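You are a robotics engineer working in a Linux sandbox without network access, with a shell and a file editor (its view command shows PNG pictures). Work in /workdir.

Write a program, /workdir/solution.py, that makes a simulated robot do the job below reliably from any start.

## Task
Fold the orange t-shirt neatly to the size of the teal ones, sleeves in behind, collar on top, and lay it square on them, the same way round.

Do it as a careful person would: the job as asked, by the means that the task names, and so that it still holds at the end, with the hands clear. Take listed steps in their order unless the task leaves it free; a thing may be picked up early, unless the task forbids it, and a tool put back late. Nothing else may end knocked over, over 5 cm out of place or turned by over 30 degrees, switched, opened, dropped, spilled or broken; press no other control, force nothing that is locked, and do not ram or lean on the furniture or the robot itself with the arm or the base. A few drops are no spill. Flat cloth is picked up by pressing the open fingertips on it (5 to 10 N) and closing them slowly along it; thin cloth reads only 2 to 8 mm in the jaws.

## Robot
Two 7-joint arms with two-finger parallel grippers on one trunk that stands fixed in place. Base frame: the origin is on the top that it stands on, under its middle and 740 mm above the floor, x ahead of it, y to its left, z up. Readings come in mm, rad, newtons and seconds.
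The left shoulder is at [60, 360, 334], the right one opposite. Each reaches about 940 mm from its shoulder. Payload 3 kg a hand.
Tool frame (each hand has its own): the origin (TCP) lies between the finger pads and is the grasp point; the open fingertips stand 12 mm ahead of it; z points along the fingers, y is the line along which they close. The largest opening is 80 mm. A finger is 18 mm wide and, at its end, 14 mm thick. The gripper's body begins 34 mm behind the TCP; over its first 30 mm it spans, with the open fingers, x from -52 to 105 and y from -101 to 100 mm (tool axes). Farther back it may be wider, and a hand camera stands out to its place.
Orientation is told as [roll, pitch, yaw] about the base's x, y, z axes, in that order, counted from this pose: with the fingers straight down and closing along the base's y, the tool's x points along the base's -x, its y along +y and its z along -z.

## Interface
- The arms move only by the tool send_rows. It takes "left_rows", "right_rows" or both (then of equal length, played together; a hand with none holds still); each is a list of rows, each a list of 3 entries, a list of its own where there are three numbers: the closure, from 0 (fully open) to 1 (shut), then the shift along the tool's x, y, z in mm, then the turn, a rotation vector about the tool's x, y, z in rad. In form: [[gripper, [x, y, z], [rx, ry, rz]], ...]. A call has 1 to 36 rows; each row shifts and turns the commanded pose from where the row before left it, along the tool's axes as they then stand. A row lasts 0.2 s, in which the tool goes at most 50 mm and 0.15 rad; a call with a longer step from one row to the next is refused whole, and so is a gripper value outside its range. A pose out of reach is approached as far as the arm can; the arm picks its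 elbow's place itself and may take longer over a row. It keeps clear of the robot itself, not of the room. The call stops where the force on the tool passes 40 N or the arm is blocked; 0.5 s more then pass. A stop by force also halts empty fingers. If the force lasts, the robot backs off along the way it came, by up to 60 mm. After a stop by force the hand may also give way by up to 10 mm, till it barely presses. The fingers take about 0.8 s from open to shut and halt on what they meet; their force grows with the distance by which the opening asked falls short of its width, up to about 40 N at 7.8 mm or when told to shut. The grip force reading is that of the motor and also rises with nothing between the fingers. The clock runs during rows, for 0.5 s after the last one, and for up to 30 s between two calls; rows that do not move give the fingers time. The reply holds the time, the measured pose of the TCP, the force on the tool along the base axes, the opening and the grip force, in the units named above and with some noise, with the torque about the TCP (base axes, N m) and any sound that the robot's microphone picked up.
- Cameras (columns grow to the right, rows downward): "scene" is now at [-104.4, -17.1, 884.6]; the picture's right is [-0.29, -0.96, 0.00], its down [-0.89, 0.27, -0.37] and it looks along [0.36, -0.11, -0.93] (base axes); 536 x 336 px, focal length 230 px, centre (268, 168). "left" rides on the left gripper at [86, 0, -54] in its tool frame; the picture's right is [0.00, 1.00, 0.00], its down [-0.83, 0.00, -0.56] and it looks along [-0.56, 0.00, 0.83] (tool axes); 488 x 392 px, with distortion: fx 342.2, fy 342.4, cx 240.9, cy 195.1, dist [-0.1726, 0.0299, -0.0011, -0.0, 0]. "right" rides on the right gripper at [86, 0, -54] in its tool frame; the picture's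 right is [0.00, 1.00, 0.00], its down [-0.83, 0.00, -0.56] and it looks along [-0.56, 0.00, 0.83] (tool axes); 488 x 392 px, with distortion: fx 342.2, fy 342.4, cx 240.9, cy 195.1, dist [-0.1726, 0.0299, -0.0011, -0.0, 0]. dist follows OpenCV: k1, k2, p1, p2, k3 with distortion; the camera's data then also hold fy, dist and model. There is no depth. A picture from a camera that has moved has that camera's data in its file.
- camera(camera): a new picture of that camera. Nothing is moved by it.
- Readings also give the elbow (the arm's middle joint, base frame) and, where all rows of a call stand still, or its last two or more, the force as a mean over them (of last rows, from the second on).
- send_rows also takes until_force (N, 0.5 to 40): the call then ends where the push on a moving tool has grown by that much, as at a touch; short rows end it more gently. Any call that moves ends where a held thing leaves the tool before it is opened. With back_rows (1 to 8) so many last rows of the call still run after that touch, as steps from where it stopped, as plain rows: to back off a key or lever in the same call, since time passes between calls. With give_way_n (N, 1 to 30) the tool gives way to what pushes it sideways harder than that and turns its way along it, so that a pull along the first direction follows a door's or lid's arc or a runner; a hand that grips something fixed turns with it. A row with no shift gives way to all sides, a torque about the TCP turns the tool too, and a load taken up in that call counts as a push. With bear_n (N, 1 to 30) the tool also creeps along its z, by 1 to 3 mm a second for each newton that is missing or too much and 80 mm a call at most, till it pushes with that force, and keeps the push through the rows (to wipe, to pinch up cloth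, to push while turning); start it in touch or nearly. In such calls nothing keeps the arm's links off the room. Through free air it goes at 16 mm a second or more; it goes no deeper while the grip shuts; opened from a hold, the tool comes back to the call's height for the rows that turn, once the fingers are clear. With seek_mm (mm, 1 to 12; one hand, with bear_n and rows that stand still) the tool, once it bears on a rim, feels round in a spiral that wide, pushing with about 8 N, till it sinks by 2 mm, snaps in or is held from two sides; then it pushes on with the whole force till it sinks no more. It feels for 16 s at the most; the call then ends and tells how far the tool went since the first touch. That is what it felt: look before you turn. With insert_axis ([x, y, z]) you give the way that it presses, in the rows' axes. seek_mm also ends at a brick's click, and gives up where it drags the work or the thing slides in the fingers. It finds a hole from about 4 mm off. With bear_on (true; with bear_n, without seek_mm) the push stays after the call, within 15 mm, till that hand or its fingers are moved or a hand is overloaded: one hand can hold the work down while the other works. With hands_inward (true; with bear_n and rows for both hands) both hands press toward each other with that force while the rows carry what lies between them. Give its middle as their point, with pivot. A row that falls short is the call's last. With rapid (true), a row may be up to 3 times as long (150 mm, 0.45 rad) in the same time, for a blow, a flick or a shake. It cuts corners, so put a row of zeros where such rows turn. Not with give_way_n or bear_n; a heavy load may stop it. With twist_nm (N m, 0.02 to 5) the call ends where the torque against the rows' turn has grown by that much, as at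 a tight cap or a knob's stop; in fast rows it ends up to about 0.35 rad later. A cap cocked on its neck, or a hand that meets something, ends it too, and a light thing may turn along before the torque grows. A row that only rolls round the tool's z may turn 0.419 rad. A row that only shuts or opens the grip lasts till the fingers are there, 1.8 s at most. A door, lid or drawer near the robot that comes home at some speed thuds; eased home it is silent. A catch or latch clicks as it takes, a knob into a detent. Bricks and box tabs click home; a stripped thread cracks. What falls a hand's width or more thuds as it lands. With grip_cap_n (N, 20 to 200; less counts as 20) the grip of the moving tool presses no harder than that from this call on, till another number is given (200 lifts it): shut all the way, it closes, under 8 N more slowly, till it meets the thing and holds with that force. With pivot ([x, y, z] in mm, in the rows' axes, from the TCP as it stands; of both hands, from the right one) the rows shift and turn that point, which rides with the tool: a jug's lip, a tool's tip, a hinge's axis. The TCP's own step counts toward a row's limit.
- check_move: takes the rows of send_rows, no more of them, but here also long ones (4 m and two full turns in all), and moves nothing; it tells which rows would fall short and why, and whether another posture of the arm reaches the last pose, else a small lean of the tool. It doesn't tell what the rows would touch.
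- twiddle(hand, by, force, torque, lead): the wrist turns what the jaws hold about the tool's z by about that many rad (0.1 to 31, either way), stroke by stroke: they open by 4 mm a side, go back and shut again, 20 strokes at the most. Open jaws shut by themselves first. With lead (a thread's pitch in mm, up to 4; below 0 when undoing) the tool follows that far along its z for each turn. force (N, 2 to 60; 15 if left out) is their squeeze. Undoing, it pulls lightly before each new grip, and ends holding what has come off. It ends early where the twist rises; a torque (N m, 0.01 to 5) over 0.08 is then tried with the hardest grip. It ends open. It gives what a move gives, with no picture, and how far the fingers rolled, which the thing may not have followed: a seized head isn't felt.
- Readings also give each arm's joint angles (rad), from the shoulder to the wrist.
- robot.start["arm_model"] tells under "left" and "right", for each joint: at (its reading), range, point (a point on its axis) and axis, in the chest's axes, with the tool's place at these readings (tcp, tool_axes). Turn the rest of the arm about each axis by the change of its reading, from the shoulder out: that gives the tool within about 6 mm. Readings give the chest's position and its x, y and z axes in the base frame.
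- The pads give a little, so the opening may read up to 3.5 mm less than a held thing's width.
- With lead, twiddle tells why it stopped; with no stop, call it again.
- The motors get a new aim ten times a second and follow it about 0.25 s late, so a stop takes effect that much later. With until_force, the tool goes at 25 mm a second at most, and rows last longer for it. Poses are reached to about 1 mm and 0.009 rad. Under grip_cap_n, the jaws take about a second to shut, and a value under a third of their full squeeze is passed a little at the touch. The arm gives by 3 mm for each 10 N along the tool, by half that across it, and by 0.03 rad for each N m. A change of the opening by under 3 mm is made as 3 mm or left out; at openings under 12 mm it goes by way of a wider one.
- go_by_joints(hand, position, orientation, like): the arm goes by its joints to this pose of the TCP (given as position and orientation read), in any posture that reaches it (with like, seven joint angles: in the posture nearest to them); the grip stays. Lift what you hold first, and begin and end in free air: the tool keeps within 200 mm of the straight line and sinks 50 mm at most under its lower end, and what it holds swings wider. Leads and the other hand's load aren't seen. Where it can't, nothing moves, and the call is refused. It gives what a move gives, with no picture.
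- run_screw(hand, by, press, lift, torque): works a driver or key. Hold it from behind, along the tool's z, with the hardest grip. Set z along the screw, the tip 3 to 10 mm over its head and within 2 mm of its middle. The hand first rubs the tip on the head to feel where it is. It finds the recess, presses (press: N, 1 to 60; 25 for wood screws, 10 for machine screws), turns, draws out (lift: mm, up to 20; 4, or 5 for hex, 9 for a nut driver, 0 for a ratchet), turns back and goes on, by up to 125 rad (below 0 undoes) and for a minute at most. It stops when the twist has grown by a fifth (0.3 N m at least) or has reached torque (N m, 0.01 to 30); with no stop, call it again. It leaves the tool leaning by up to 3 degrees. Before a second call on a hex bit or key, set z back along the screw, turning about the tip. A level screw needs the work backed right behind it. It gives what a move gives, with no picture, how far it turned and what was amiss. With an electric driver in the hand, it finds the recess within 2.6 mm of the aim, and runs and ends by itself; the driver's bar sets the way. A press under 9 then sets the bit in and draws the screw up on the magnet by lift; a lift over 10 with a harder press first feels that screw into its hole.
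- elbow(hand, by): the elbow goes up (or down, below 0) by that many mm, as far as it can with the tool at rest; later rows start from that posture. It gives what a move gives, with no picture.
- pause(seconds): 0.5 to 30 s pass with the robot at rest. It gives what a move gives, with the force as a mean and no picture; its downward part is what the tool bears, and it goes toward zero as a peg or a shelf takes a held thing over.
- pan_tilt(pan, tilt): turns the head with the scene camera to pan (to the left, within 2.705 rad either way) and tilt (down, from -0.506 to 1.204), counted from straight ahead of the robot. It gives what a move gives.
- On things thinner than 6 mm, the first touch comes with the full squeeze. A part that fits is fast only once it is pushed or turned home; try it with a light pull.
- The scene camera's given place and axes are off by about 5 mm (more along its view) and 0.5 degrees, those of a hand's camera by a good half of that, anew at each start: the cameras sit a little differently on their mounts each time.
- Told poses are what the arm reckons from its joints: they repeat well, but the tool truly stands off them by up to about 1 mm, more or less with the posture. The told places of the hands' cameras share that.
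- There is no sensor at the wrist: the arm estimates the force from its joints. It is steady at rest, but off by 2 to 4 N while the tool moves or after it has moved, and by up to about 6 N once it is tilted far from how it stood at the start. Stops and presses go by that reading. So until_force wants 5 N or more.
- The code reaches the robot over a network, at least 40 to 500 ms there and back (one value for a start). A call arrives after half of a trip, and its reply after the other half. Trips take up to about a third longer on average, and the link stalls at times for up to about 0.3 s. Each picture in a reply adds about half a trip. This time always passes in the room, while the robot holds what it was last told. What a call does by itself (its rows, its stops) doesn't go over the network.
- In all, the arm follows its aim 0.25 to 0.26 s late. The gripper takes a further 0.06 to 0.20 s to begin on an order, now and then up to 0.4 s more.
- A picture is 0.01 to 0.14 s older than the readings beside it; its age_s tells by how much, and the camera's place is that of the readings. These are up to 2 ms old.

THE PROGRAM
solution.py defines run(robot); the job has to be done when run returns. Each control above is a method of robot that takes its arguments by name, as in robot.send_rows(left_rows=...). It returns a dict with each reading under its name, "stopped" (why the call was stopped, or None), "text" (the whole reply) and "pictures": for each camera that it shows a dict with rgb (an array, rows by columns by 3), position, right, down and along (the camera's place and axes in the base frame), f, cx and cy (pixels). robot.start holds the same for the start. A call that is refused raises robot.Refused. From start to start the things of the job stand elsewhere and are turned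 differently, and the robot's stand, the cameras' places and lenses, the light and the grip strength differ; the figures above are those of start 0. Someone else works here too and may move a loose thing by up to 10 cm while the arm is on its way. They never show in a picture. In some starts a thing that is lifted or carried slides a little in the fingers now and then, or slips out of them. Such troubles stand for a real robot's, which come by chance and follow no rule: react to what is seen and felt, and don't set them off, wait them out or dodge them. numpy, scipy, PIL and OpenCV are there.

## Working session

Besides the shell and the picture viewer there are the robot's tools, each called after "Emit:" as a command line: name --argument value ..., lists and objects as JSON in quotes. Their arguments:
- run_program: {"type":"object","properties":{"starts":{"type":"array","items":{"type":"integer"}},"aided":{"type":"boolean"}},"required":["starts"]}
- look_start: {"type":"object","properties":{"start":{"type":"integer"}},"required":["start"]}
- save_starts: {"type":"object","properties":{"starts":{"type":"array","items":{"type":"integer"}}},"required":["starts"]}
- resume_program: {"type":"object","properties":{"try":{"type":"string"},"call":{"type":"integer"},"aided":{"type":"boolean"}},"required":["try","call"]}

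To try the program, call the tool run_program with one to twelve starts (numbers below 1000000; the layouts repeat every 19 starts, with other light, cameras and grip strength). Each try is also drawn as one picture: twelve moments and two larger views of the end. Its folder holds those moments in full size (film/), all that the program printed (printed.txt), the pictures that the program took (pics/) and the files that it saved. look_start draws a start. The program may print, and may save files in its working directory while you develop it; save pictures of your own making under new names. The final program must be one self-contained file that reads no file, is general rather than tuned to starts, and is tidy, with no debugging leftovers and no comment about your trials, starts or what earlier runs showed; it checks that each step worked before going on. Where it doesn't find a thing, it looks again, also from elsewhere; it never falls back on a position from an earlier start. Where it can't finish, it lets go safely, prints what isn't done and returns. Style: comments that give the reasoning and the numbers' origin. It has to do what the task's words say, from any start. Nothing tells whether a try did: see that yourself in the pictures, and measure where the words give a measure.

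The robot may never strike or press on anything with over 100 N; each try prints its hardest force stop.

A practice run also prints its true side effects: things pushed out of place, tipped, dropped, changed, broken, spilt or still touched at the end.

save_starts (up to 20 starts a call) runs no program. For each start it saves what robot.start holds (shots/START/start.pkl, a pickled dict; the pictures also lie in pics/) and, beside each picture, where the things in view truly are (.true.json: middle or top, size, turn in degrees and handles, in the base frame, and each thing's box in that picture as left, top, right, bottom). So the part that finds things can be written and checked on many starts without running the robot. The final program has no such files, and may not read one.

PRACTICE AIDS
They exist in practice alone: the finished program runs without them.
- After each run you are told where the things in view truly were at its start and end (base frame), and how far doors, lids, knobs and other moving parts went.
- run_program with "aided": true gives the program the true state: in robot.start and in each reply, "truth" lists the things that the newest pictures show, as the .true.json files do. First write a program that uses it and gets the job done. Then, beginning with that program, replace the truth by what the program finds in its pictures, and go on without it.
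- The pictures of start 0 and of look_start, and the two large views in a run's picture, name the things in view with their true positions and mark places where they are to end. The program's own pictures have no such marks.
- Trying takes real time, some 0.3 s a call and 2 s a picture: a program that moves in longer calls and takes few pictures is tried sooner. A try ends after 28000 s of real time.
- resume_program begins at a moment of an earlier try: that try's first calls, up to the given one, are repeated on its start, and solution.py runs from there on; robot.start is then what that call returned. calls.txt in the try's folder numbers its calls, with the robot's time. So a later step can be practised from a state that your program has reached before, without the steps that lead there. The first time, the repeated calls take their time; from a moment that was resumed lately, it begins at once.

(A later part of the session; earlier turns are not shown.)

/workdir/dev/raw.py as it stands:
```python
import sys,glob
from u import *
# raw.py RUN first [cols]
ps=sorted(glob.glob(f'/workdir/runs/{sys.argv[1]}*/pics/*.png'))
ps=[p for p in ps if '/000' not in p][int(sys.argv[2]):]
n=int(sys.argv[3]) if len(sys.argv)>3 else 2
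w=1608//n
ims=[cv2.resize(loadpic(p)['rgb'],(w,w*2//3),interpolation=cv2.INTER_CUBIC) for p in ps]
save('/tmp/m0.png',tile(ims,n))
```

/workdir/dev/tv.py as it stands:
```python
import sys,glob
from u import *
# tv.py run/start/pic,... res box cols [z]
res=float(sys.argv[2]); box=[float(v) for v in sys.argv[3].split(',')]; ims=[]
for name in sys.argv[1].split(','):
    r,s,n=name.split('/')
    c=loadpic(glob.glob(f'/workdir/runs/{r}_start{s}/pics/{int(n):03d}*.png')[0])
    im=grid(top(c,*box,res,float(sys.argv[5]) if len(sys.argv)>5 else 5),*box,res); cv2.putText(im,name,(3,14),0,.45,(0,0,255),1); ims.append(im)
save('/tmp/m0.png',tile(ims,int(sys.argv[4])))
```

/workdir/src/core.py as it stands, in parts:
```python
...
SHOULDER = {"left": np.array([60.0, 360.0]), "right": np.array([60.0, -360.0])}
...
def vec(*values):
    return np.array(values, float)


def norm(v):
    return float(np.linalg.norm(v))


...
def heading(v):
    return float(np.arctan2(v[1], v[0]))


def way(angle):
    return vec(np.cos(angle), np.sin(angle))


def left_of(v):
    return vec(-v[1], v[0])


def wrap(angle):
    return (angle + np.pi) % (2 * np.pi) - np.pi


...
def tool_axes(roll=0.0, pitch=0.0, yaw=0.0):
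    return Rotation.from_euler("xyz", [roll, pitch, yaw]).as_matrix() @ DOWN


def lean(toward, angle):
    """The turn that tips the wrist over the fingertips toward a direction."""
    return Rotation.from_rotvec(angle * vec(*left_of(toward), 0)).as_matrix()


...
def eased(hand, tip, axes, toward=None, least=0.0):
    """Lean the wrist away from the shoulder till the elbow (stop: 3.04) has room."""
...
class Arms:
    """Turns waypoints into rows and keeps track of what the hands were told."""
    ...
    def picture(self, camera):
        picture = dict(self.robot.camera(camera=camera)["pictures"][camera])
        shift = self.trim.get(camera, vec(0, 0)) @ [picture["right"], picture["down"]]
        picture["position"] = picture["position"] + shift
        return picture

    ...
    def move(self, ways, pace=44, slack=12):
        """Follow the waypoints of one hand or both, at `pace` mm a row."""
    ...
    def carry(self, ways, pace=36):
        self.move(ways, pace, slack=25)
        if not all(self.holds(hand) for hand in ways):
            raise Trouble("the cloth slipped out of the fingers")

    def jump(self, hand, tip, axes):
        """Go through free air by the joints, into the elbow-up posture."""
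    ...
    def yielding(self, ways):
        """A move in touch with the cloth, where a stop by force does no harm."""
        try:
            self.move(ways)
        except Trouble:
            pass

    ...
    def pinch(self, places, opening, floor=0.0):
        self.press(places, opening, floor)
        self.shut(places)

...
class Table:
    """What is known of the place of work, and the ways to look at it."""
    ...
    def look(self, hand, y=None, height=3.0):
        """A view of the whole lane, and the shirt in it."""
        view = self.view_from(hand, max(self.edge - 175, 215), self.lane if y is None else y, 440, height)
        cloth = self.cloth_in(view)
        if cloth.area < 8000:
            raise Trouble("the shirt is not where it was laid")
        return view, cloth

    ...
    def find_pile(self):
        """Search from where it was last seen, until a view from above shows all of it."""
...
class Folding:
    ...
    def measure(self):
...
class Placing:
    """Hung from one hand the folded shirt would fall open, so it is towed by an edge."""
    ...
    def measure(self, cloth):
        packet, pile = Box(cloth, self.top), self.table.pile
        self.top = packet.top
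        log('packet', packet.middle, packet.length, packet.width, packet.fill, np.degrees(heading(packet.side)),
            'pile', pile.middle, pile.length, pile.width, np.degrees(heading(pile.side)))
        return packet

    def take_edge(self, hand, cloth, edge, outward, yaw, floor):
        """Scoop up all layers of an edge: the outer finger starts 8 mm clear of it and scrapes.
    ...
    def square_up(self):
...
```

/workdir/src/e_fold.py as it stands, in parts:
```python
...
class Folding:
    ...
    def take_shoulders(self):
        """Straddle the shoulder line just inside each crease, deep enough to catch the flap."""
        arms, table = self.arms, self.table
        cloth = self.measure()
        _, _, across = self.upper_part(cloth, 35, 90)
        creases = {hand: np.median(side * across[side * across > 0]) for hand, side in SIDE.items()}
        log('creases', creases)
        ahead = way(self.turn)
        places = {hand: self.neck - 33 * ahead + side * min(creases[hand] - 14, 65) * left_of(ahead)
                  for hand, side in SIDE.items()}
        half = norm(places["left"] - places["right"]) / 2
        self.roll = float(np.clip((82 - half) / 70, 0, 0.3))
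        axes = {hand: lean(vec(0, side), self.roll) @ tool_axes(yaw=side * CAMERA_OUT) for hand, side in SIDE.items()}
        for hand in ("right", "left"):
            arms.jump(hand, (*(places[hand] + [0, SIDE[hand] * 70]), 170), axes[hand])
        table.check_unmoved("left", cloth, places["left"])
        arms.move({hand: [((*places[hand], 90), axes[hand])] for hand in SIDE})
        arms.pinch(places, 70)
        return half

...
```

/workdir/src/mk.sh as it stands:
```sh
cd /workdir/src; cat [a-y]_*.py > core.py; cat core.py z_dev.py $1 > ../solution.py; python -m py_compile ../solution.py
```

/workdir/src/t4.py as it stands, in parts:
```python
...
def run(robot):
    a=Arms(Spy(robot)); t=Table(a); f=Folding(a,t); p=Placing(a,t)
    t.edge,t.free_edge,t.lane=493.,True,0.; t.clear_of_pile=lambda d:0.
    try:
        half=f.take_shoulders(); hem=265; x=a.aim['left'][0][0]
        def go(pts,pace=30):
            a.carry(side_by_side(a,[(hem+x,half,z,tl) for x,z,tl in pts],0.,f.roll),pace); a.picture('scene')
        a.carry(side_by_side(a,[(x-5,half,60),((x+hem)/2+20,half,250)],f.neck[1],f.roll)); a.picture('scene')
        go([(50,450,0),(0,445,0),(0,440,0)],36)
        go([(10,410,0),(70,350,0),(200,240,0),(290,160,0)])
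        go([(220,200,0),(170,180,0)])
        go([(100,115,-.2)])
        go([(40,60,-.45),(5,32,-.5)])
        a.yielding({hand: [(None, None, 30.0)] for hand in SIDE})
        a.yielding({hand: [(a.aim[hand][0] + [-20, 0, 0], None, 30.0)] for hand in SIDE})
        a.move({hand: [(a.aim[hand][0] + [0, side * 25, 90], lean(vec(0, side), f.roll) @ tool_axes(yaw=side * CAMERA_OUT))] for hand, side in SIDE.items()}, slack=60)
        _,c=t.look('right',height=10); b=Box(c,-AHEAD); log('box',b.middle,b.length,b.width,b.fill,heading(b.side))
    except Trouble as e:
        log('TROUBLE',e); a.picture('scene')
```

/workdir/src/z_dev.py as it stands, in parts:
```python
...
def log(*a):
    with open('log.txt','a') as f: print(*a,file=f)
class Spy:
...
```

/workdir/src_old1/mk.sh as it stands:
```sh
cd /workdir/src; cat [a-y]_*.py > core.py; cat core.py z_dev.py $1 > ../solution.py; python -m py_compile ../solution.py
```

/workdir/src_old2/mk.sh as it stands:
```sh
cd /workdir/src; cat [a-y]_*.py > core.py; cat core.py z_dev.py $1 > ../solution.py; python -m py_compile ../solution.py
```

```bash
cd /workdir; for d in runs/053*; do echo == $d; grep -v '^pic' $d/log.txt | cut -c1-330; done; cd dev; python raw.py 053 0 6
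```

```text
== runs/053_start14
pan_ t=1.7 r=1 
jump t=4.8 r=5 r [ 440 -480  320] F0 g80.0 u-144 q[-0.3 -0.5 -0.   2.5 -0.   1.1 -0.8] 
jump t=6.9 r=7 l [401 459 400] F0 g80.0 u-76 q[-0.3 -0.2 -0.   2.1  0.   1.9  0. ] 
jump t=10.1 r=13 l [126 694 400] F-0 g80.0 u-30 q[-1.3 -0.3 -0.   2.1 -0.   1.9  0. ] 
jump t=13.3 r=17 l [440 479 320] F-0 g80.0 u-143 q[-0.3 -0.5 -0.   2.5 -0.   1.1 -0.8] 
jump t=16.3 r=20 r [394   0 440] F0 g80.0 u19 q[0.3 0.1 0.4 1.6 0.3 1.9 0.7] 
edge 396.0 True 0.0 [ 82.43695355 580.51305756] 1.2527236597891478
jump t=20.4 r=26 r [ 440 -480  320] F1 g80.0 u-143 q[-0.3 -0.5 -0.   2.5 -0.   1.1 -0.8] 
push [-53.06704366 625.12798946] [154.19184095 556.88763336] 2.8235199865840444
jump t=24.4 r=29 l [-53 625 130] F-0 g80.0 u26 q[-1.9 -0.3 -0.1  3.   0.1  0.6  0.7] 
CANT left hand would fall short: row 5 (row 5: joint 1 at its end (1 is at the shoulder); short by 29.0 mm and 0.0 rad; another posture of the arm reaches the last pose)
can False
send t=26.1 r=32 l [-52 625  12] F-0 g80.0 u-31 q[-1.9  0.2  0.   2.9  0.8  0.2  0.1] 
send t=29.9 r=39 l [155 557  12] F1 g80.0 u-3 q[-1.5  0.3  0.5  2.9  2.1  0.  -0.3] 
send t=32.5 r=43 l [127 566 106] F1 g80.0 u-89 q[-2.9  0.3  1.6  2.8  2.9 -0.4 -1.4]  left hand out of reach, approached as far as the arm can: row 4 (row 4: joint 1, 5 at its end (1 is at the shoulder); short by 24.0 mm and 0.0 rad)
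want [265.         520.40385006]
jump t=37.4 r=48 l [348 585 400] F0 g80.0 u-56 q[-0.7 -0.2  0.   2.   0.   1.9 -0. ] 
pile [279.83910345 524.13474986] 1.2796069105683543
push [415.64056725 483.43388584] [206.62227044 546.07846299] -0.2911894162265424
jump t=40.3 r=53 l [416 484 130] F-0 g80.0 u-13 q[-0.4 -0.   0.2  2.6 -0.2  0.8 -0.4] 
can True
send t=42.0 r=54 l [415 483  12] F-1 g80.0 u90 q[-0.4  0.4  0.1  2.6 -0.4  0.5 -0.2] 
send t=44.4 r=58 l [330 510  18] F0 g80.0 u55 q[-0.5  0.2 -0.   2.8 -0.6  0.4 -0.2] stopped in row 8 (left hand): the force on the tool passed its limit at 40 N (the readings
TROUBLE stopped in row 8 (left hand): the force on the tool passed its limit at 40 N (the readings are from after the stop); the commanded pose is now the measured one
== runs/053_start15
pan_ t=1.4 r=1 
jump t=4.6 r=4 r [ 440 -480  320] F-0 g79.9 u-144 q[-0.3 -0.5 -0.   2.5 -0.   1.1 -0.8] 
jump t=6.8 r=7 l [401 459 399] F-0 g79.9 u-75 q[-0.3 -0.2 -0.   2.1 -0.   1.9  0. ] 
jump t=9.4 r=12 l [243 646 400] F1 g79.9 u-57 q[-1.  -0.3 -0.   2.1 -0.   1.9  0. ] 
jump t=11.8 r=16 l [440 480 320] F-1 g79.9 u-143 q[-0.3 -0.5 -0.   2.5 -0.   1.1 -0.8] 
jump t=14.8 r=19 r [395   1 440] F0 g79.9 u18 q[0.3 0.1 0.4 1.6 0.3 1.9 0.7] 
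edge 396.0 True 0.0 [172.67105961 538.41819857] 1.4407038468226432
jump t=18.6 r=26 r [ 440 -480  320] F-1 g79.9 u-144 q[-0.3 -0.5 -0.   2.5 -0.   1.1 -0.8] 
push [ 30.7072214 556.9915234] [148.81645921 541.53912885] 3.0115001736175397
REFUSED go_by_joints left [ 29. 557. 142.] it found no way there; nothing moved
flip
jump t=22.1 r=29 l [358 584 153] F-1 g79.9 u-63 q[-0.  -0.2 -1.   2.9 -1.6 -0.1 -0.6] stopped (left hand): the arm was blocked (arm near the robot's body); the commanded pose i
TROUBLE no jump
== runs/053_start7
pan_ t=1.5 r=1 
jump t=4.5 r=4 r [ 439 -481  320] F-0 g79.9 u-143 q[-0.3 -0.5 -0.   2.5 -0.   1.1 -0.8] 
jump t=6.5 r=5 l [401 459 400] F0 g79.9 u-77 q[-0.3 -0.2 -0.   2.1 -0.   1.9  0. ] 
jump t=9.8 r=10 l [188 675 400] F0 g79.9 u-45 q[-1.1 -0.3 -0.   2.1 -0.   1.9  0. ] 
jump t=12.9 r=14 l [440 480 320] F0 g79.9 u-143 q[-0.3 -0.5 -0.   2.5 -0.   1.1 -0.8] 
jump t=16.0 r=18 r [395   0 440] F-3 g79.9 u19 q[0.3 0.1 0.4 1.6 0.3 1.9 0.7] 
edge 346.0 True 0.0 [135.70066636 566.80802746] 1.0940336271142064
jump t=20.2 r=25 r [ 440 -480  320] F-0 g79.9 u-143 q[-0.3 -0.5 -0.   2.5 -0.   1.1 -0.8] 
push [ 10.06941232 631.6969507 ] [143.4693609 562.7954732] 2.664829953909103
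jump t=24.1 r=29 l [ 10 631 129] F1 g79.9 u33 q[-1.9 -0.4  0.2  3.   0.3  0.6  0.6] 
CANT left hand would fall short: row 5 (row 5: joint 4 at its end (1 is at the shoulder); short by 100.0 mm and 0.0 rad; another posture of the arm reaches the last pose)
can False
send t=25.8 r=32 l [ 10 632  12] F0 g79.9 u-39 q[-2.   0.2  0.3  2.9  0.7  0.1  0.3] 
send t=28.9 r=37 l [143 562  13] F-0 g79.9 u-95 q[-2.2  0.5  1.1  3.   1.2 -0.3  0.3] 
send t=31.6 r=41 l [118 576 107] F0 g79.9 u-170 q[-2.9  0.6  1.6  2.8  2.3 -0.6 -0.9]  left hand out of reach, approached as far as the arm can: row 4 (row 4: joint 1, 6 at its end (1 is at the shoulder); short by 23.0 mm and 0.0 rad)
want [246.         509.83808755]
jump t=36.8 r=46 l [328 576 400] F-2 g79.9 u-71 q[-0.7 -0.2 -0.   2.1  0.   1.9  0. ] 
pile [259.995419   508.15546085] 1.116045117701852
push [386.68206797 446.21475312] [251.79793284 512.1634451 ] -0.4547512090930447
jump t=40.0 r=51 l [386 446 130] F2 g79.9 u-45 q[-0.4 -0.1  0.2  2.7 -0.2  0.8 -0.5] 
can True
send t=41.8 r=53 l [387 447  12] F1 g79.9 u76 q[-0.4  0.3  0.1  2.7 -0.5  0.4 -0.2] 
send t=44.1 r=56 l [319 480  16] F1 g79.9 u49 q[-0.4  0.2 -0.   2.9 -0.7  0.3 -0.2] stopped in row 8 (left hand): the force on the tool passed its limit at 40 N (the readings
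TROUBLE stopped in row 8 (left hand): the force on the tool passed its limit at 40 N (the readings are from after the stop); the commanded pose is now the measured one
```

View /tmp/m0.png

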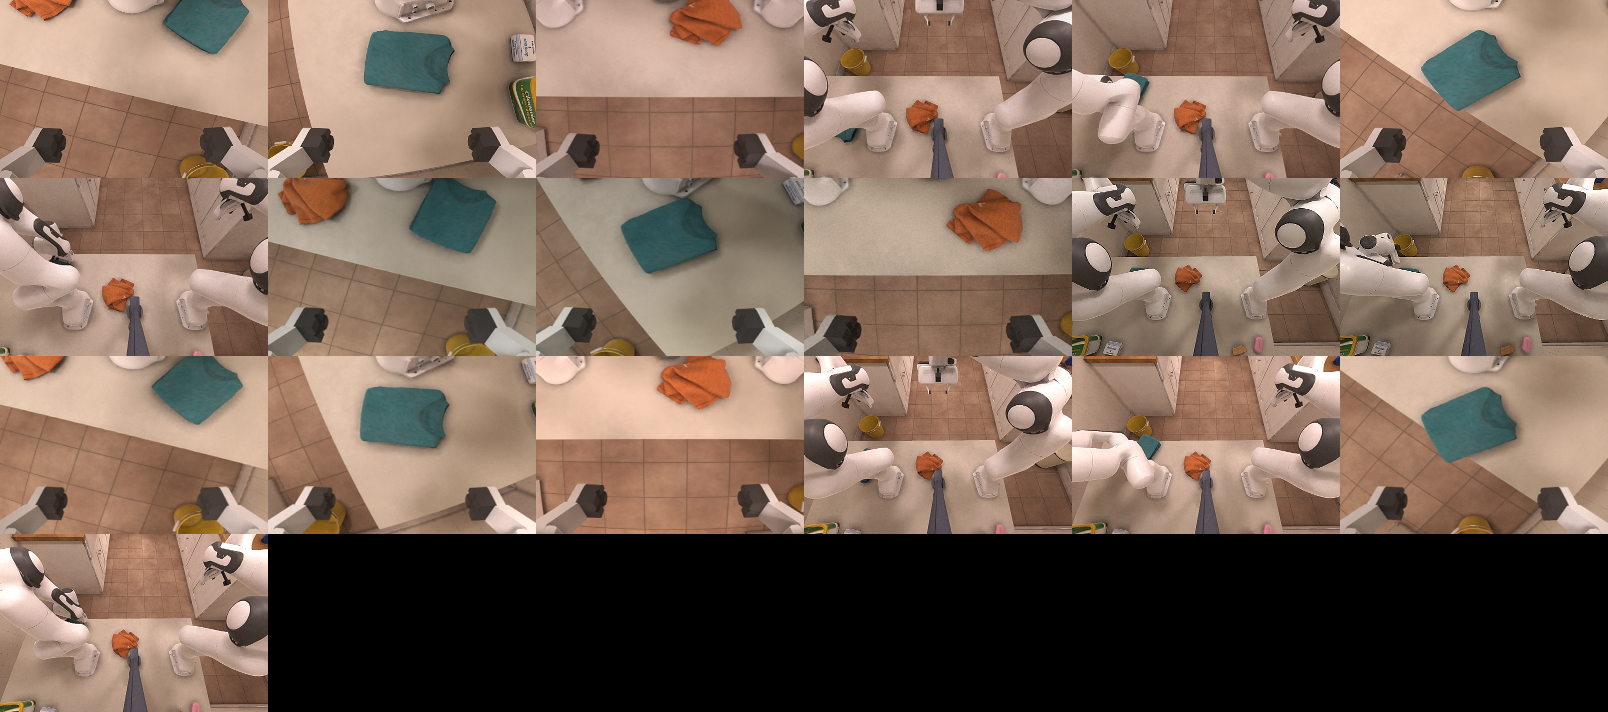

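View /workdir/runs/053_start14/film.png

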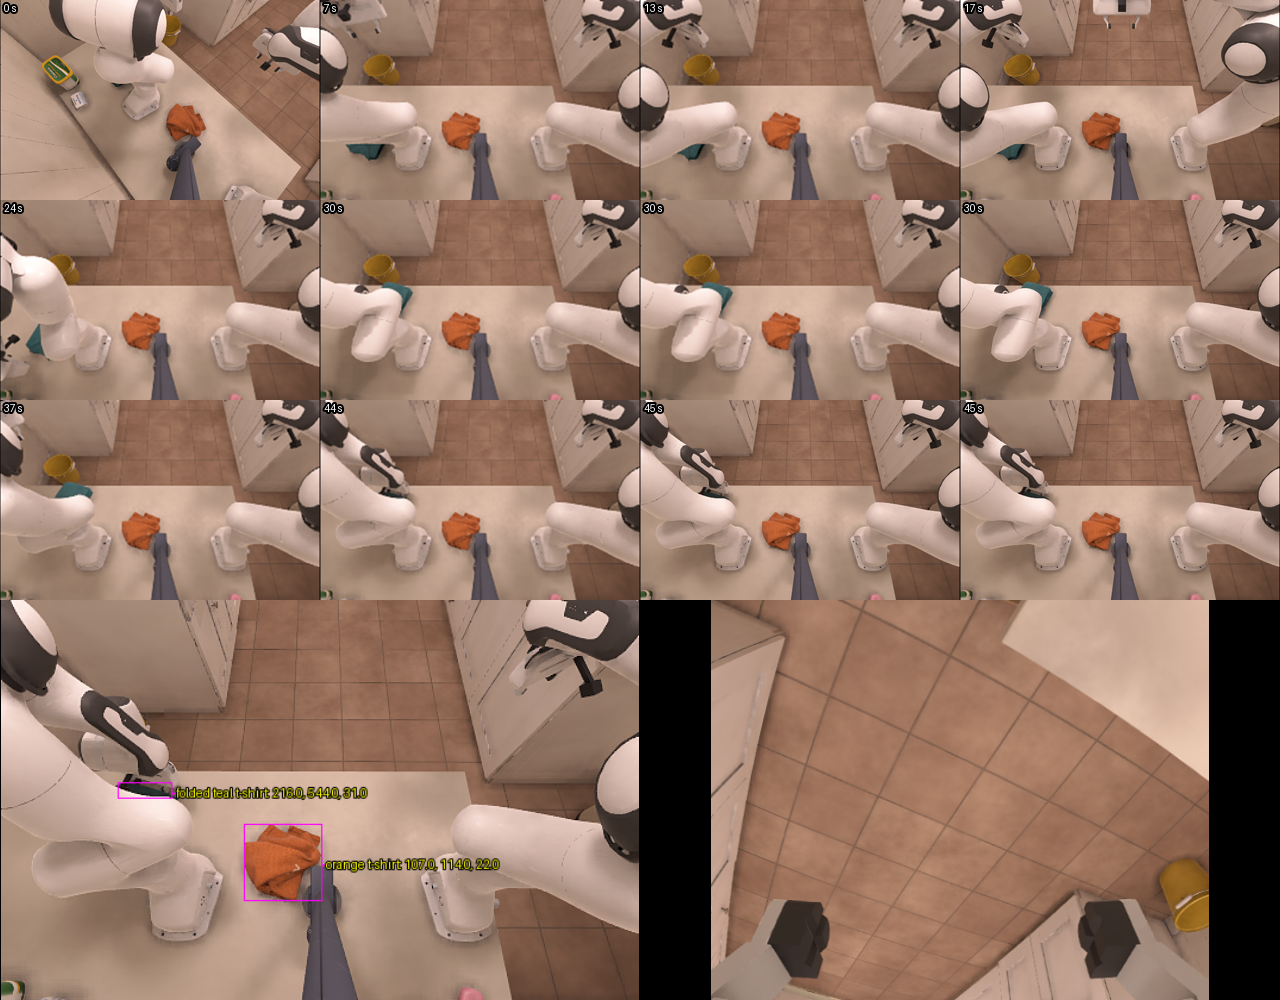

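```bash
cd /workdir; cat runs/053_start14/printed.txt | tail; ls runs/053_start14/film
```

```text
00_0s.png
01_7s.png
02_13s.png
03_17s.png
04_24s.png
05_30s.png
06_30s.png
07_30s.png
08_37s.png
09_44s.png
10_45s.png
11_45s.png
```

```bash
cd /workdir; tail -5 runs/052_start1/calls.txt; cd src; cat > t6.py <<'E'
def run(robot):
    a=Arms(Spy(robot)); t=Table(a); p=Placing(a,t)
    t.edge,t.free_edge,t.lane=493.,True,0.
    try:
        t.find_pile(); pile=t.pile
        _,cloth=t.look('right',0,10); pk=p.measure(cloth)
        a.jump('right',(620,200,260),tool_axes(pitch=-.2,yaw=2.55))
        edge=pk.middle+pk.width/2*pk.side+25*pk.top
        p.take_edge('left',cloth,edge,pk.side,0.,0.)
        h='left'; grip,axes=a.aim[h]; off=grip[:2]-pk.middle; yaw=heading(axes[:,1])-np.pi/2
        def go(poses):
            pts=[]
            for m,turn,z in poses:
                tip=vec(*(m+norm(off)*way(heading(off)+turn)),z); out=way(heading(pk.side)+turn)
                away=left_of(out)*np.sign(left_of(out)@(tip[:2]-SHOULDER[h]))
                pts.append((tip,eased(h,tip,lean(out,.2)@tool_axes(yaw=yaw+turn),away)))
            a.carry({h:pts},22); a.picture('right'); return tip,out
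        C=pile.middle; T=wrap(heading(pile.side)-heading(pk.side))
        go([(pk.middle+[0,12],0,22),(vec(440,170),0,25),(C+[165,-186],.3,70)])
        go([(C+[140,-90],.3,105)])
        go([(C+[70,-40],.15,105)])
        tip,out=go([(C+[20,0],T,72),(C+[-8,8],T,56)])
        a.yielding({h: [(tip + [*(20 * out), 2], None, 50.0, 4), (tip + [*(35 * out), 20],)]})
        a.move({h: [(tip + [*(35 * out), 100],)]}, slack=40)
        p.square_up()
    except Trouble as e:
        log('TROUBLE',e); a.picture('scene')
E
sh mk.sh t6.py
```

```text
104 218.7 s send_rows
105 220.8 s send_rows
106 226.3 s go_by_joints
107 230.2 s go_by_joints
108 230.4 s camera
```

Emit:
resume_program --try "052_start1" --call 106 --aided true

```text
start 1: the program ran to its end; ended at 267 s after 27 calls; force stops 0; side effects: none; picture: runs/054_start1/film.png
truly, at the start (base frame, mm): orange t-shirt middle [226.0, 44.0, 22.0], its own corners (two of the hem, then the upper outer ends) [[281.0, 49.0, 3.0], [220.0, 40.0, 2.0], [216.0, 114.0, 1.0], [228.0, -79.0, 2.0]], the middle of its top edge [171.0, 27.0, 2.0], 22% lying open; folded teal t-shirt middle [289.0, 472.0, 31.0], turned 93.0 degrees; folded teal t-shirt middle [278.0, 466.0, 10.0], turned 91.0 degrees
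truly, at the end (base frame, mm): orange t-shirt middle [314.0, 479.0, 56.0], its own corners (two of the hem, then the upper outer ends) [[261.0, 447.0, 52.0], [233.0, 493.0, 46.0], [256.0, 524.0, 55.0], [321.0, 372.0, 42.0]], the middle of its top edge [205.0, 449.0, 43.0], 28% lying open; folded teal t-shirt middle [289.0, 472.0, 31.0], turned 93.0 degrees; folded teal t-shirt middle [278.0, 466.0, 10.0], turned 91.0 degrees
```

```bash
cd /workdir; cut -c1-200 runs/054_start1/log.txt; cd dev; python raw.py 054_start1 2 3
```

```text
jump t=229.3 r=4 r [ 440 -480  320] F-1 g29.6 u-144 q[-0.3 -0.5 -0.   2.5 -0.   1.1 -0.8] 
jump t=231.4 r=6 l [401 460 400] F2 g30.3 u-76 q[-0.3 -0.2  0.   2.1  0.   1.9 -0. ] 
pic left [[278, -3, 12], [270, 24, 6], [295, 51, 14], [298, -78, 1]] [220.0, -15.0, 2.0] 0.27 36.0
jump t=233.9 r=10 l [440 480 320] F1 g30.3 u-143 q[-0.3 -0.5 -0.   2.5 -0.   1.1 -0.8] 
jump t=236.8 r=14 r [423   0 441] F-0 g29.6 u39 q[0.4 0.2 0.2 1.5 0.3 1.9 0.7] 
pic right [[278, -3, 12], [270, 24, 6], [295, 51, 14], [298, -78, 1]] [220.0, -15.0, 2.0] 0.27 36.0
packet [327.3163724    2.74736522] 230.8871500160791 173.51206692662828 0.9490359548297722 93.3526401353424 pile [294.71922639 472.87064126] 214.83494317081139 178.12541040566197 93.38509737186442
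REFUSED go_by_joints right [622. 199. 272.] it found no way there; nothing moved
jump t=240.7 r=19 l [298  68 130] F1 g30.3 u-34 q[ 0.8 -0.1  0.   2.8  0.   0.5  0.9] 
pic left [[278, -3, 12], [270, 24, 6], [295, 51, 14], [298, -78, 1]] [220.0, -15.0, 2.0] 0.27 36.0
send t=242.3 r=22 l [298  68 130] F0 g56.2 u-36 q[ 0.9 -0.1  0.   2.9  0.2  0.3  0.8] 
send t=243.7 r=26 l [298  68  18] F1 g56.2 u62 q[ 0.8  0.3  0.2  2.8  0.6 -0.   0.5] 
send t=245.2 r=37 l [300  68   7] F10 g56.2 u77 q[ 0.7  0.4  0.3  2.8  0.6 -0.1  0.4] 
send t=247.7 r=59 l [301  46   9] F16 g8.1 u67 q[ 0.8  0.4  0.2  2.7  0.6 -0.   0.5] 
send t=251.8 r=100 l [420 319  71] F0 g7.4 u15 q[-0.6  0.1  0.8  2.8  0.7  0.2 -0.2] 
pic right [[407, 272, 30], [396, 294, 40], [417, 318, 66], [446, 211, 1]] [360.0, 264.0, 12.0] 0.21 102.0
send t=253.9 r=123 l [396 415 105] F-0 g7.4 u-39 q[-0.7 -0.1  0.6  2.9  0.7  0.4 -0.4] 
pic right [[381, 377, 48], [370, 393, 72], [392, 413, 101], [419, 324, 1]] [333.0, 373.0, 40.0] 0.2 137.0
send t=255.8 r=152 l [330 471 106] F0 g7.4 u-47 q[-0.9 -0.2  0.5  2.9  0.4  0.7 -0.5] 
pic right [[329, 407, 64], [302, 445, 80], [326, 470, 102], [376, 355, 13]] [274.0, 414.0, 54.0] 0.22 137.0
send t=258.1 r=189 l [260 524  58] F4 g7.4 u-8 q[-1.   0.   0.4  2.9 -0.   0.6 -0.6] 
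pic right [[261, 446, 52], [233, 493, 47], [255, 523, 54], [323, 373, 43]] [208.0, 450.0, 43.0] 0.27 90.0
send t=260.2 r=213 l [258 559  76] F-1 g50.3 u-13 q[-1.1 -0.   0.3  2.8 -0.   0.7 -0.6] 
send t=261.4 r=225 l [257 558 157] F-0 g50.3 u-55 q[-1.1 -0.3  0.4  2.8  0.1  1.  -0.7] 
jump t=264.5 r=230 r [ 440 -481  320] F-1 g29.6 u-144 q[-0.3 -0.5 -0.   2.5 -0.   1.1 -0.8] 
jump t=266.8 r=232 l [389 518 400] F1 g50.3 u-63 q[-0.4 -0.2 -0.   2.  -0.   1.9  0. ] 
pic left [[261, 447, 52], [233, 493, 46], [256, 524, 55], [321, 372, 42]] [205.0, 449.0, 43.0] 0.28 87.0
packet [309.77237776 478.84375485] 225.1752645135145 200.52879447698206 0.8942704701104235 106.99904345375683 pile [294.71922639 472.87064126] 214.83494317081139 178.12541040566197 93.38509737186442
```

View /tmp/m0.png

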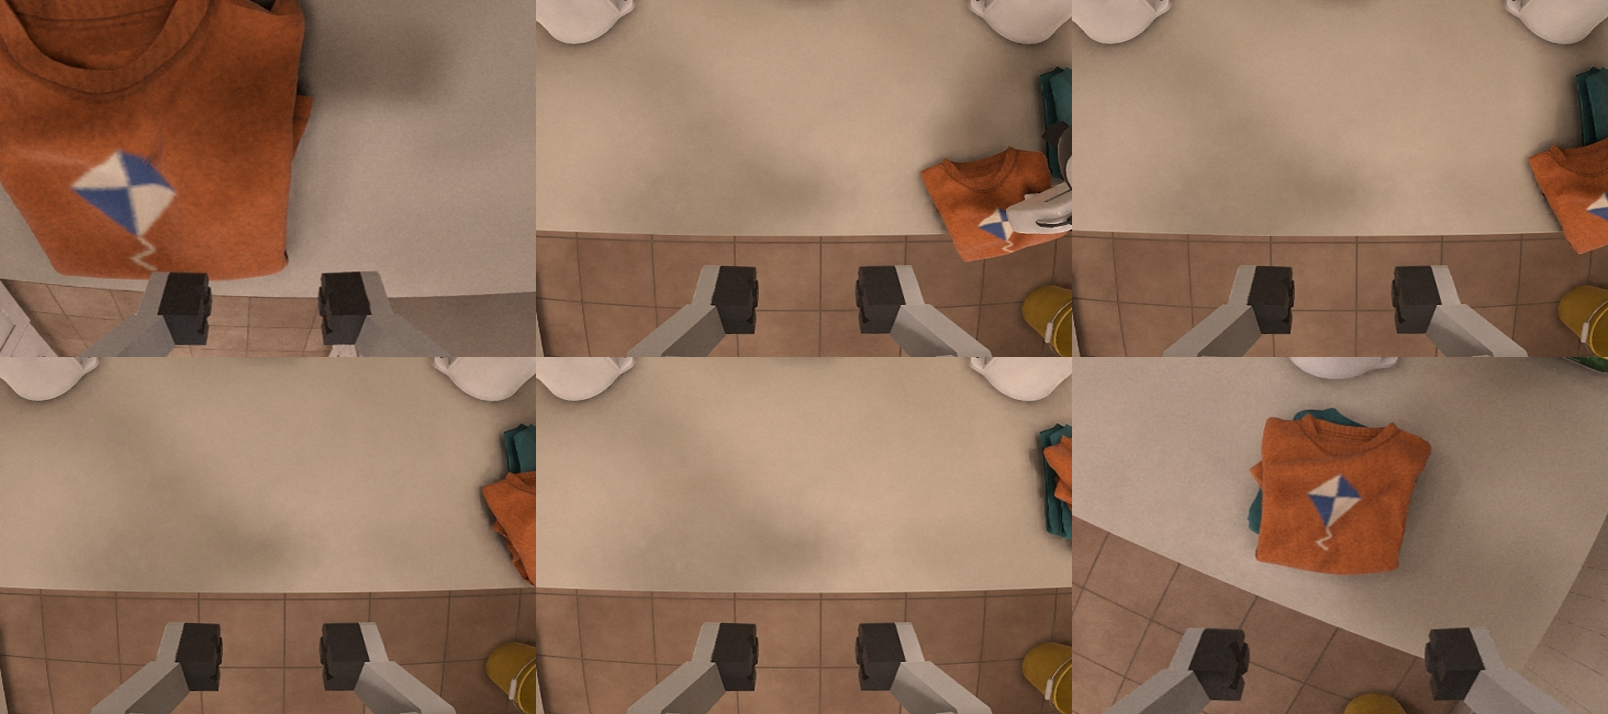

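```bash
cd /workdir/src; python - <<'E'
def sub(fn,a,b,cnt=1):
    s=open(fn).read(); assert a in s,(fn,a); open(fn,'w').write(s.replace(a,b,cnt))
sub('e_fold.py','self.neck - 33 * ahead','self.neck - 38 * ahead')
sub('e_fold.py','arms.pinch(places, 70)','arms.pinch(places, 76)')
sub('e_fold.py','self.roll = float(np.clip((82 - half) / 70, 0, 0.3))','self.roll = 0.33')
sub('t4.py','''        go([(50,450,0),(0,445,0),(0,440,0)],36)
        go([(10,410,0),(70,350,0),(200,240,0),(290,160,0)])
        go([(220,200,0),(170,180,0)])
        go([(100,115,-.2)])
        go([(40,60,-.45),(5,32,-.5)])''','''        go([(50,445,.3),(0,440,.3),(0,435,.3)],36)
        go([(10,405,.3),(70,345,.3),(200,235,.3),(290,155,.3)])
        go([(230,180,.35),(185,160,.35)])
        go([(125,105,.35)])
        go([(80,65,.1)])
        go([(50,45,-.3),(28,32,-.5)])''')
E
sh mk.sh t4.py
```

```text
(no output)
```

Emit:
resume_program --try "050_start1" --call 82 --aided true

```text
start 1: the program ran to its end; ended at 234 s after 28 calls; force stops 0; side effects: none; picture: runs/055_start1/film.png
truly, at the start (base frame, mm): orange t-shirt middle [226.0, 44.0, 22.0], its own corners (two of the hem, then the upper outer ends) [[281.0, 49.0, 3.0], [220.0, 40.0, 2.0], [216.0, 114.0, 1.0], [228.0, -79.0, 2.0]], the middle of its top edge [171.0, 27.0, 2.0], 22% lying open; folded teal t-shirt middle [289.0, 472.0, 31.0], turned 93.0 degrees; folded teal t-shirt middle [278.0, 466.0, 10.0], turned 91.0 degrees
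truly, at the end (base frame, mm): orange t-shirt middle [347.0, 3.0, 16.0], its own corners (two of the hem, then the upper outer ends) [[269.0, 12.0, 13.0], [273.0, 29.0, 15.0], [301.0, 49.0, 13.0], [286.0, 17.0, 25.0]], the middle of its top edge [240.0, -4.0, 2.0], 24% lying open; folded teal t-shirt middle [289.0, 472.0, 31.0], turned 93.0 degrees; folded teal t-shirt middle [278.0, 466.0, 10.0], turned 91.0 degrees
```

```bash
cd /workdir; cut -c1-200 runs/055_start1/log.txt; cd dev; python raw.py 055_start1 2 4
```

```text
pic right [[149, -110, 25], [140, 122, 9], [346, -27, 25], [374, 25, 15]] [436.0, -2.0, 2.0] 0.5 44.0
collar [449.27272727   2.        ] 2.7755575615628914e-16 1.8416532961987508 (None, None)
creases {'left': np.float64(94.00002101204748), 'right': np.float64(91.99452952142497)}
jump t=183.1 r=5 r [ 412 -133  170] F-0 g35.5 u-43 q[ 0.9 -0.2 -0.4  2.7  0.5  0.4 -1.5] 
jump t=186.0 r=8 l [411 136 170] F2 g36.3 u-45 q[ 0.9 -0.2 -0.3  2.7  0.5  0.4 -1.5] 
pic left [[149, -110, 25], [140, 122, 9], [346, -27, 25], [374, 25, 15]] [436.0, -2.0, 2.0] 0.5 44.0
send t=189.1 r=12 l [411  67  90] F0 g36.3 u63 q[-0.   0.2  0.7  2.6  0.7  0.2 -1.5] r [411 -63  90] F0 g35.5 u20 q[ 1.1  0.2 -0.3  2.6  1.1  0.3 -1.9] 
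send t=190.6 r=15 l [411  67  18] F1 g76.2 u146 q[ 0.   0.5  0.6  2.6  0.5 -0.  -1.5] r [411 -63  18] F0 g75.5 u63 q[ 1.   0.4 -0.2  2.4  1.5  0.3 -2.2] 
send t=192.1 r=22 l [411  67   6] F8 g76.2 u156 q[ 0.   0.6  0.6  2.6  0.5 -0.1 -1.5] r [411 -63   6] F7 g75.5 u70 q[ 1.   0.5 -0.2  2.4  1.5  0.3 -2.2] 
send t=195.7 r=48 l [412  67   6] F9 g4.4 u156 q[ 0.   0.6  0.6  2.6  0.5 -0.1 -1.5] r [411 -63   7] F9 g5.2 u70 q[ 1.   0.5 -0.2  2.4  1.5  0.3 -2.2] 
send t=198.1 r=69 l [358  67 250] F-0 g4.4 u-176 q[-0.1 -0.6  0.8  2.7  0.9  0.9 -1.5] r [358 -64 251] F-1 g5.2 u-79 q[ 1.  -0.4 -0.3  2.7  0.3  0.6 -1.1] 
pic scene [[276, -115, 33], [279, 126, 21], [315, -18, 217], [338, 28, 242]] [375.0, -6.0, 248.0] 0.24 278.0
send t=201.0 r=94 l [265  65 435] F2 g4.4 u-239 q[-0.1 -0.8  0.5  2.4  0.8  1.7 -1.2] r [265 -65 435] F-1 g5.2 u-125 q[ 1.  -0.7 -0.2  2.5  0.3  1.3 -0.8] 
pic scene [[209, -6, 83], [205, 13, 79], [227, -14, 399], [245, 30, 426]] [281.0, -8.0, 427.0] 0.08 461.0
send t=205.5 r=130 l [555  65 155] F1 g4.4 u131 q[-0.2  0.5  0.7  2.   0.2  0.9 -1.2] r [555 -65 155] F-0 g5.2 u75 q[ 0.9  0.4 -0.5  2.   0.7  1.1 -1.6] 
pic scene [[282, 10, 29], [282, 22, 21], [510, -11, 122], [533, 30, 147]] [570.0, -7.0, 147.0] 0.31 181.0
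send t=207.7 r=151 l [451  66 160] F2 g4.4 u59 q[-0.3  0.2  0.8  2.3  0.4  0.8 -1.3] r [449 -65 160] F-0 g5.2 u23 q[ 0.9  0.2 -0.4  2.3  0.7  0.9 -1.5] 
pic scene [[283, 10, 30], [282, 22, 21], [403, -5, 124], [429, 30, 152]] [465.0, -7.0, 152.0] 0.22 186.0
send t=209.5 r=165 l [390  65 105] F2 g4.4 u69 q[-0.3  0.3  0.9  2.5  0.5  0.6 -1.3] r [390 -65 104] F-2 g5.2 u24 q[ 1.   0.2 -0.4  2.5  0.8  0.8 -1.6] 
pic scene [[283, 11, 30], [282, 22, 21], [329, 27, 60], [367, 26, 96]] [405.0, -7.0, 96.0] 0.22 131.0
send t=211.3 r=186 l [345  65  65] F1 g4.4 u86 q[-0.2  0.3  1.   2.7  0.6  0.1 -1.4] r [345 -65  65] F-0 g5.2 u21 q[ 1.   0.2 -0.2  2.6  1.2  0.4 -1.9] 
pic scene [[284, 12, 26], [283, 23, 21], [319, 50, 27], [308, 21, 39]] [363.0, -7.0, 61.0] 0.21 92.0
send t=215.6 r=244 l [293  65  33] F1 g4.4 u172 q[-0.6  0.8  1.   2.7 -2.2  0.4  0.8] r [293 -64  32] F0 g5.2 u9 q[ 1.4  0.3 -0.3  2.6  2.4  0.2 -2.9] 
pic scene [[269, 12, 12], [274, 29, 16], [300, 49, 8], [288, 18, 23]] [311.0, -7.0, 36.0] 0.2 60.0
send t=221.6 r=301 l [293  64  33] F0 g30.3 u171 q[-0.6  0.8  1.   2.7 -2.2  0.4  0.8] r [293 -65  32] F-1 g30.0 u10 q[ 1.4  0.3 -0.3  2.6  2.4  0.2 -2.9] 
send t=222.6 r=309 l [273  65  32] F0 g30.3 u173 q[-0.6  0.8  1.1  2.7 -2.2  0.5  0.8] r [273 -65  32] F-1 g30.0 u3 q[ 1.4  0.3 -0.3  2.6  2.5  0.2 -3. ] 
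send t=225.0 r=328 l [273  90 122] F0 g30.3 u27 q[ 0.2  0.1  0.4  2.6 -2.4 -0.4  1.4] r [273 -90 123] F-1 g30.0 u-41 q[ 1.  -0.2  0.   3.   1.1  0.2 -1.6] 
jump t=229.2 r=334 l [440 480 321] F2 g30.3 u-143 q[-0.3 -0.5 -0.   2.5 -0.   1.1 -0.8] 
jump t=233.2 r=339 r [423   0 440] F-0 g30.0 u39 q[0.4 0.2 0.2 1.5 0.3 1.9 0.7] 
pic right [[269, 12, 13], [273, 29, 15], [301, 49, 13], [286, 17, 25]] [240.0, -4.0, 2.0] 0.24 43.0
box [340.91761353  -0.69231842] 221.73021069447094 170.62884583541387 0.9050163665875615 1.5491089322012432
```

View /tmp/m0.png

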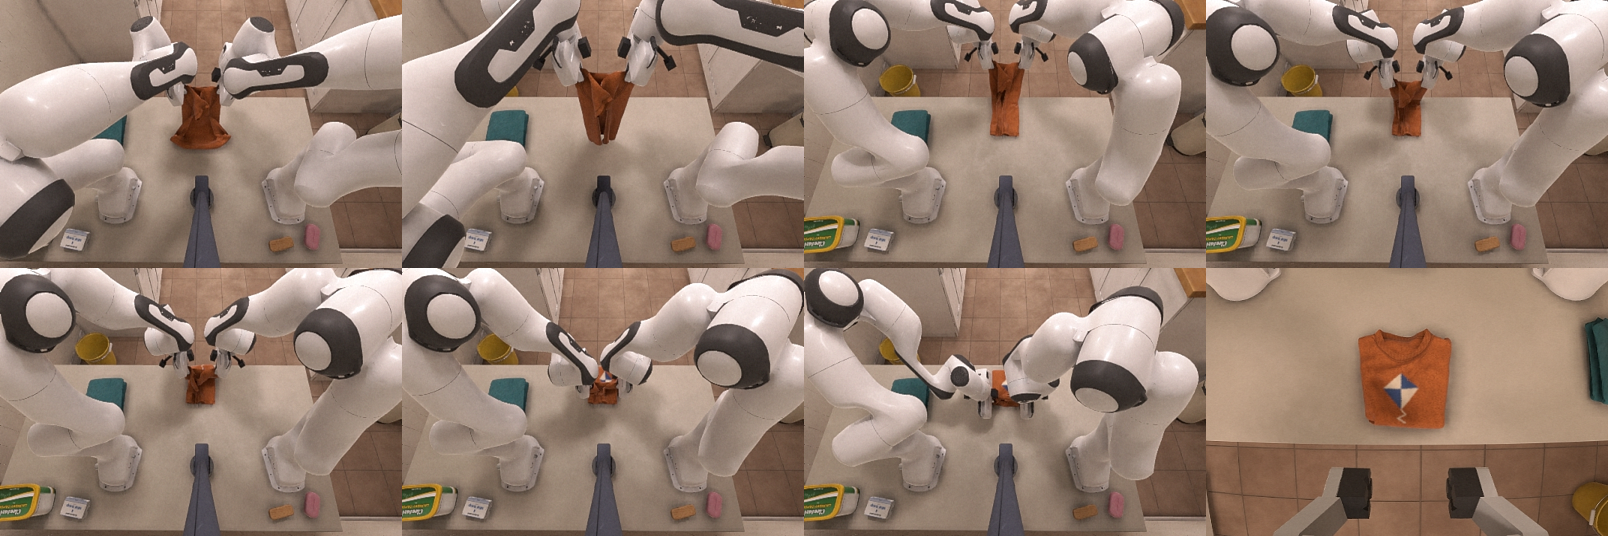

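```bash
cd /workdir/dev; python tv.py 055/1/$(ls ../runs/055_start1/pics/*.png | tail -1 | xargs basename | cut -c1-3),055/1/$(ls ../runs/055_start1/pics/*.png | head -1 | xargs basename | cut -c1-3) 0.55 100,480,-170,170 2 10
```

```text
(no output)
```

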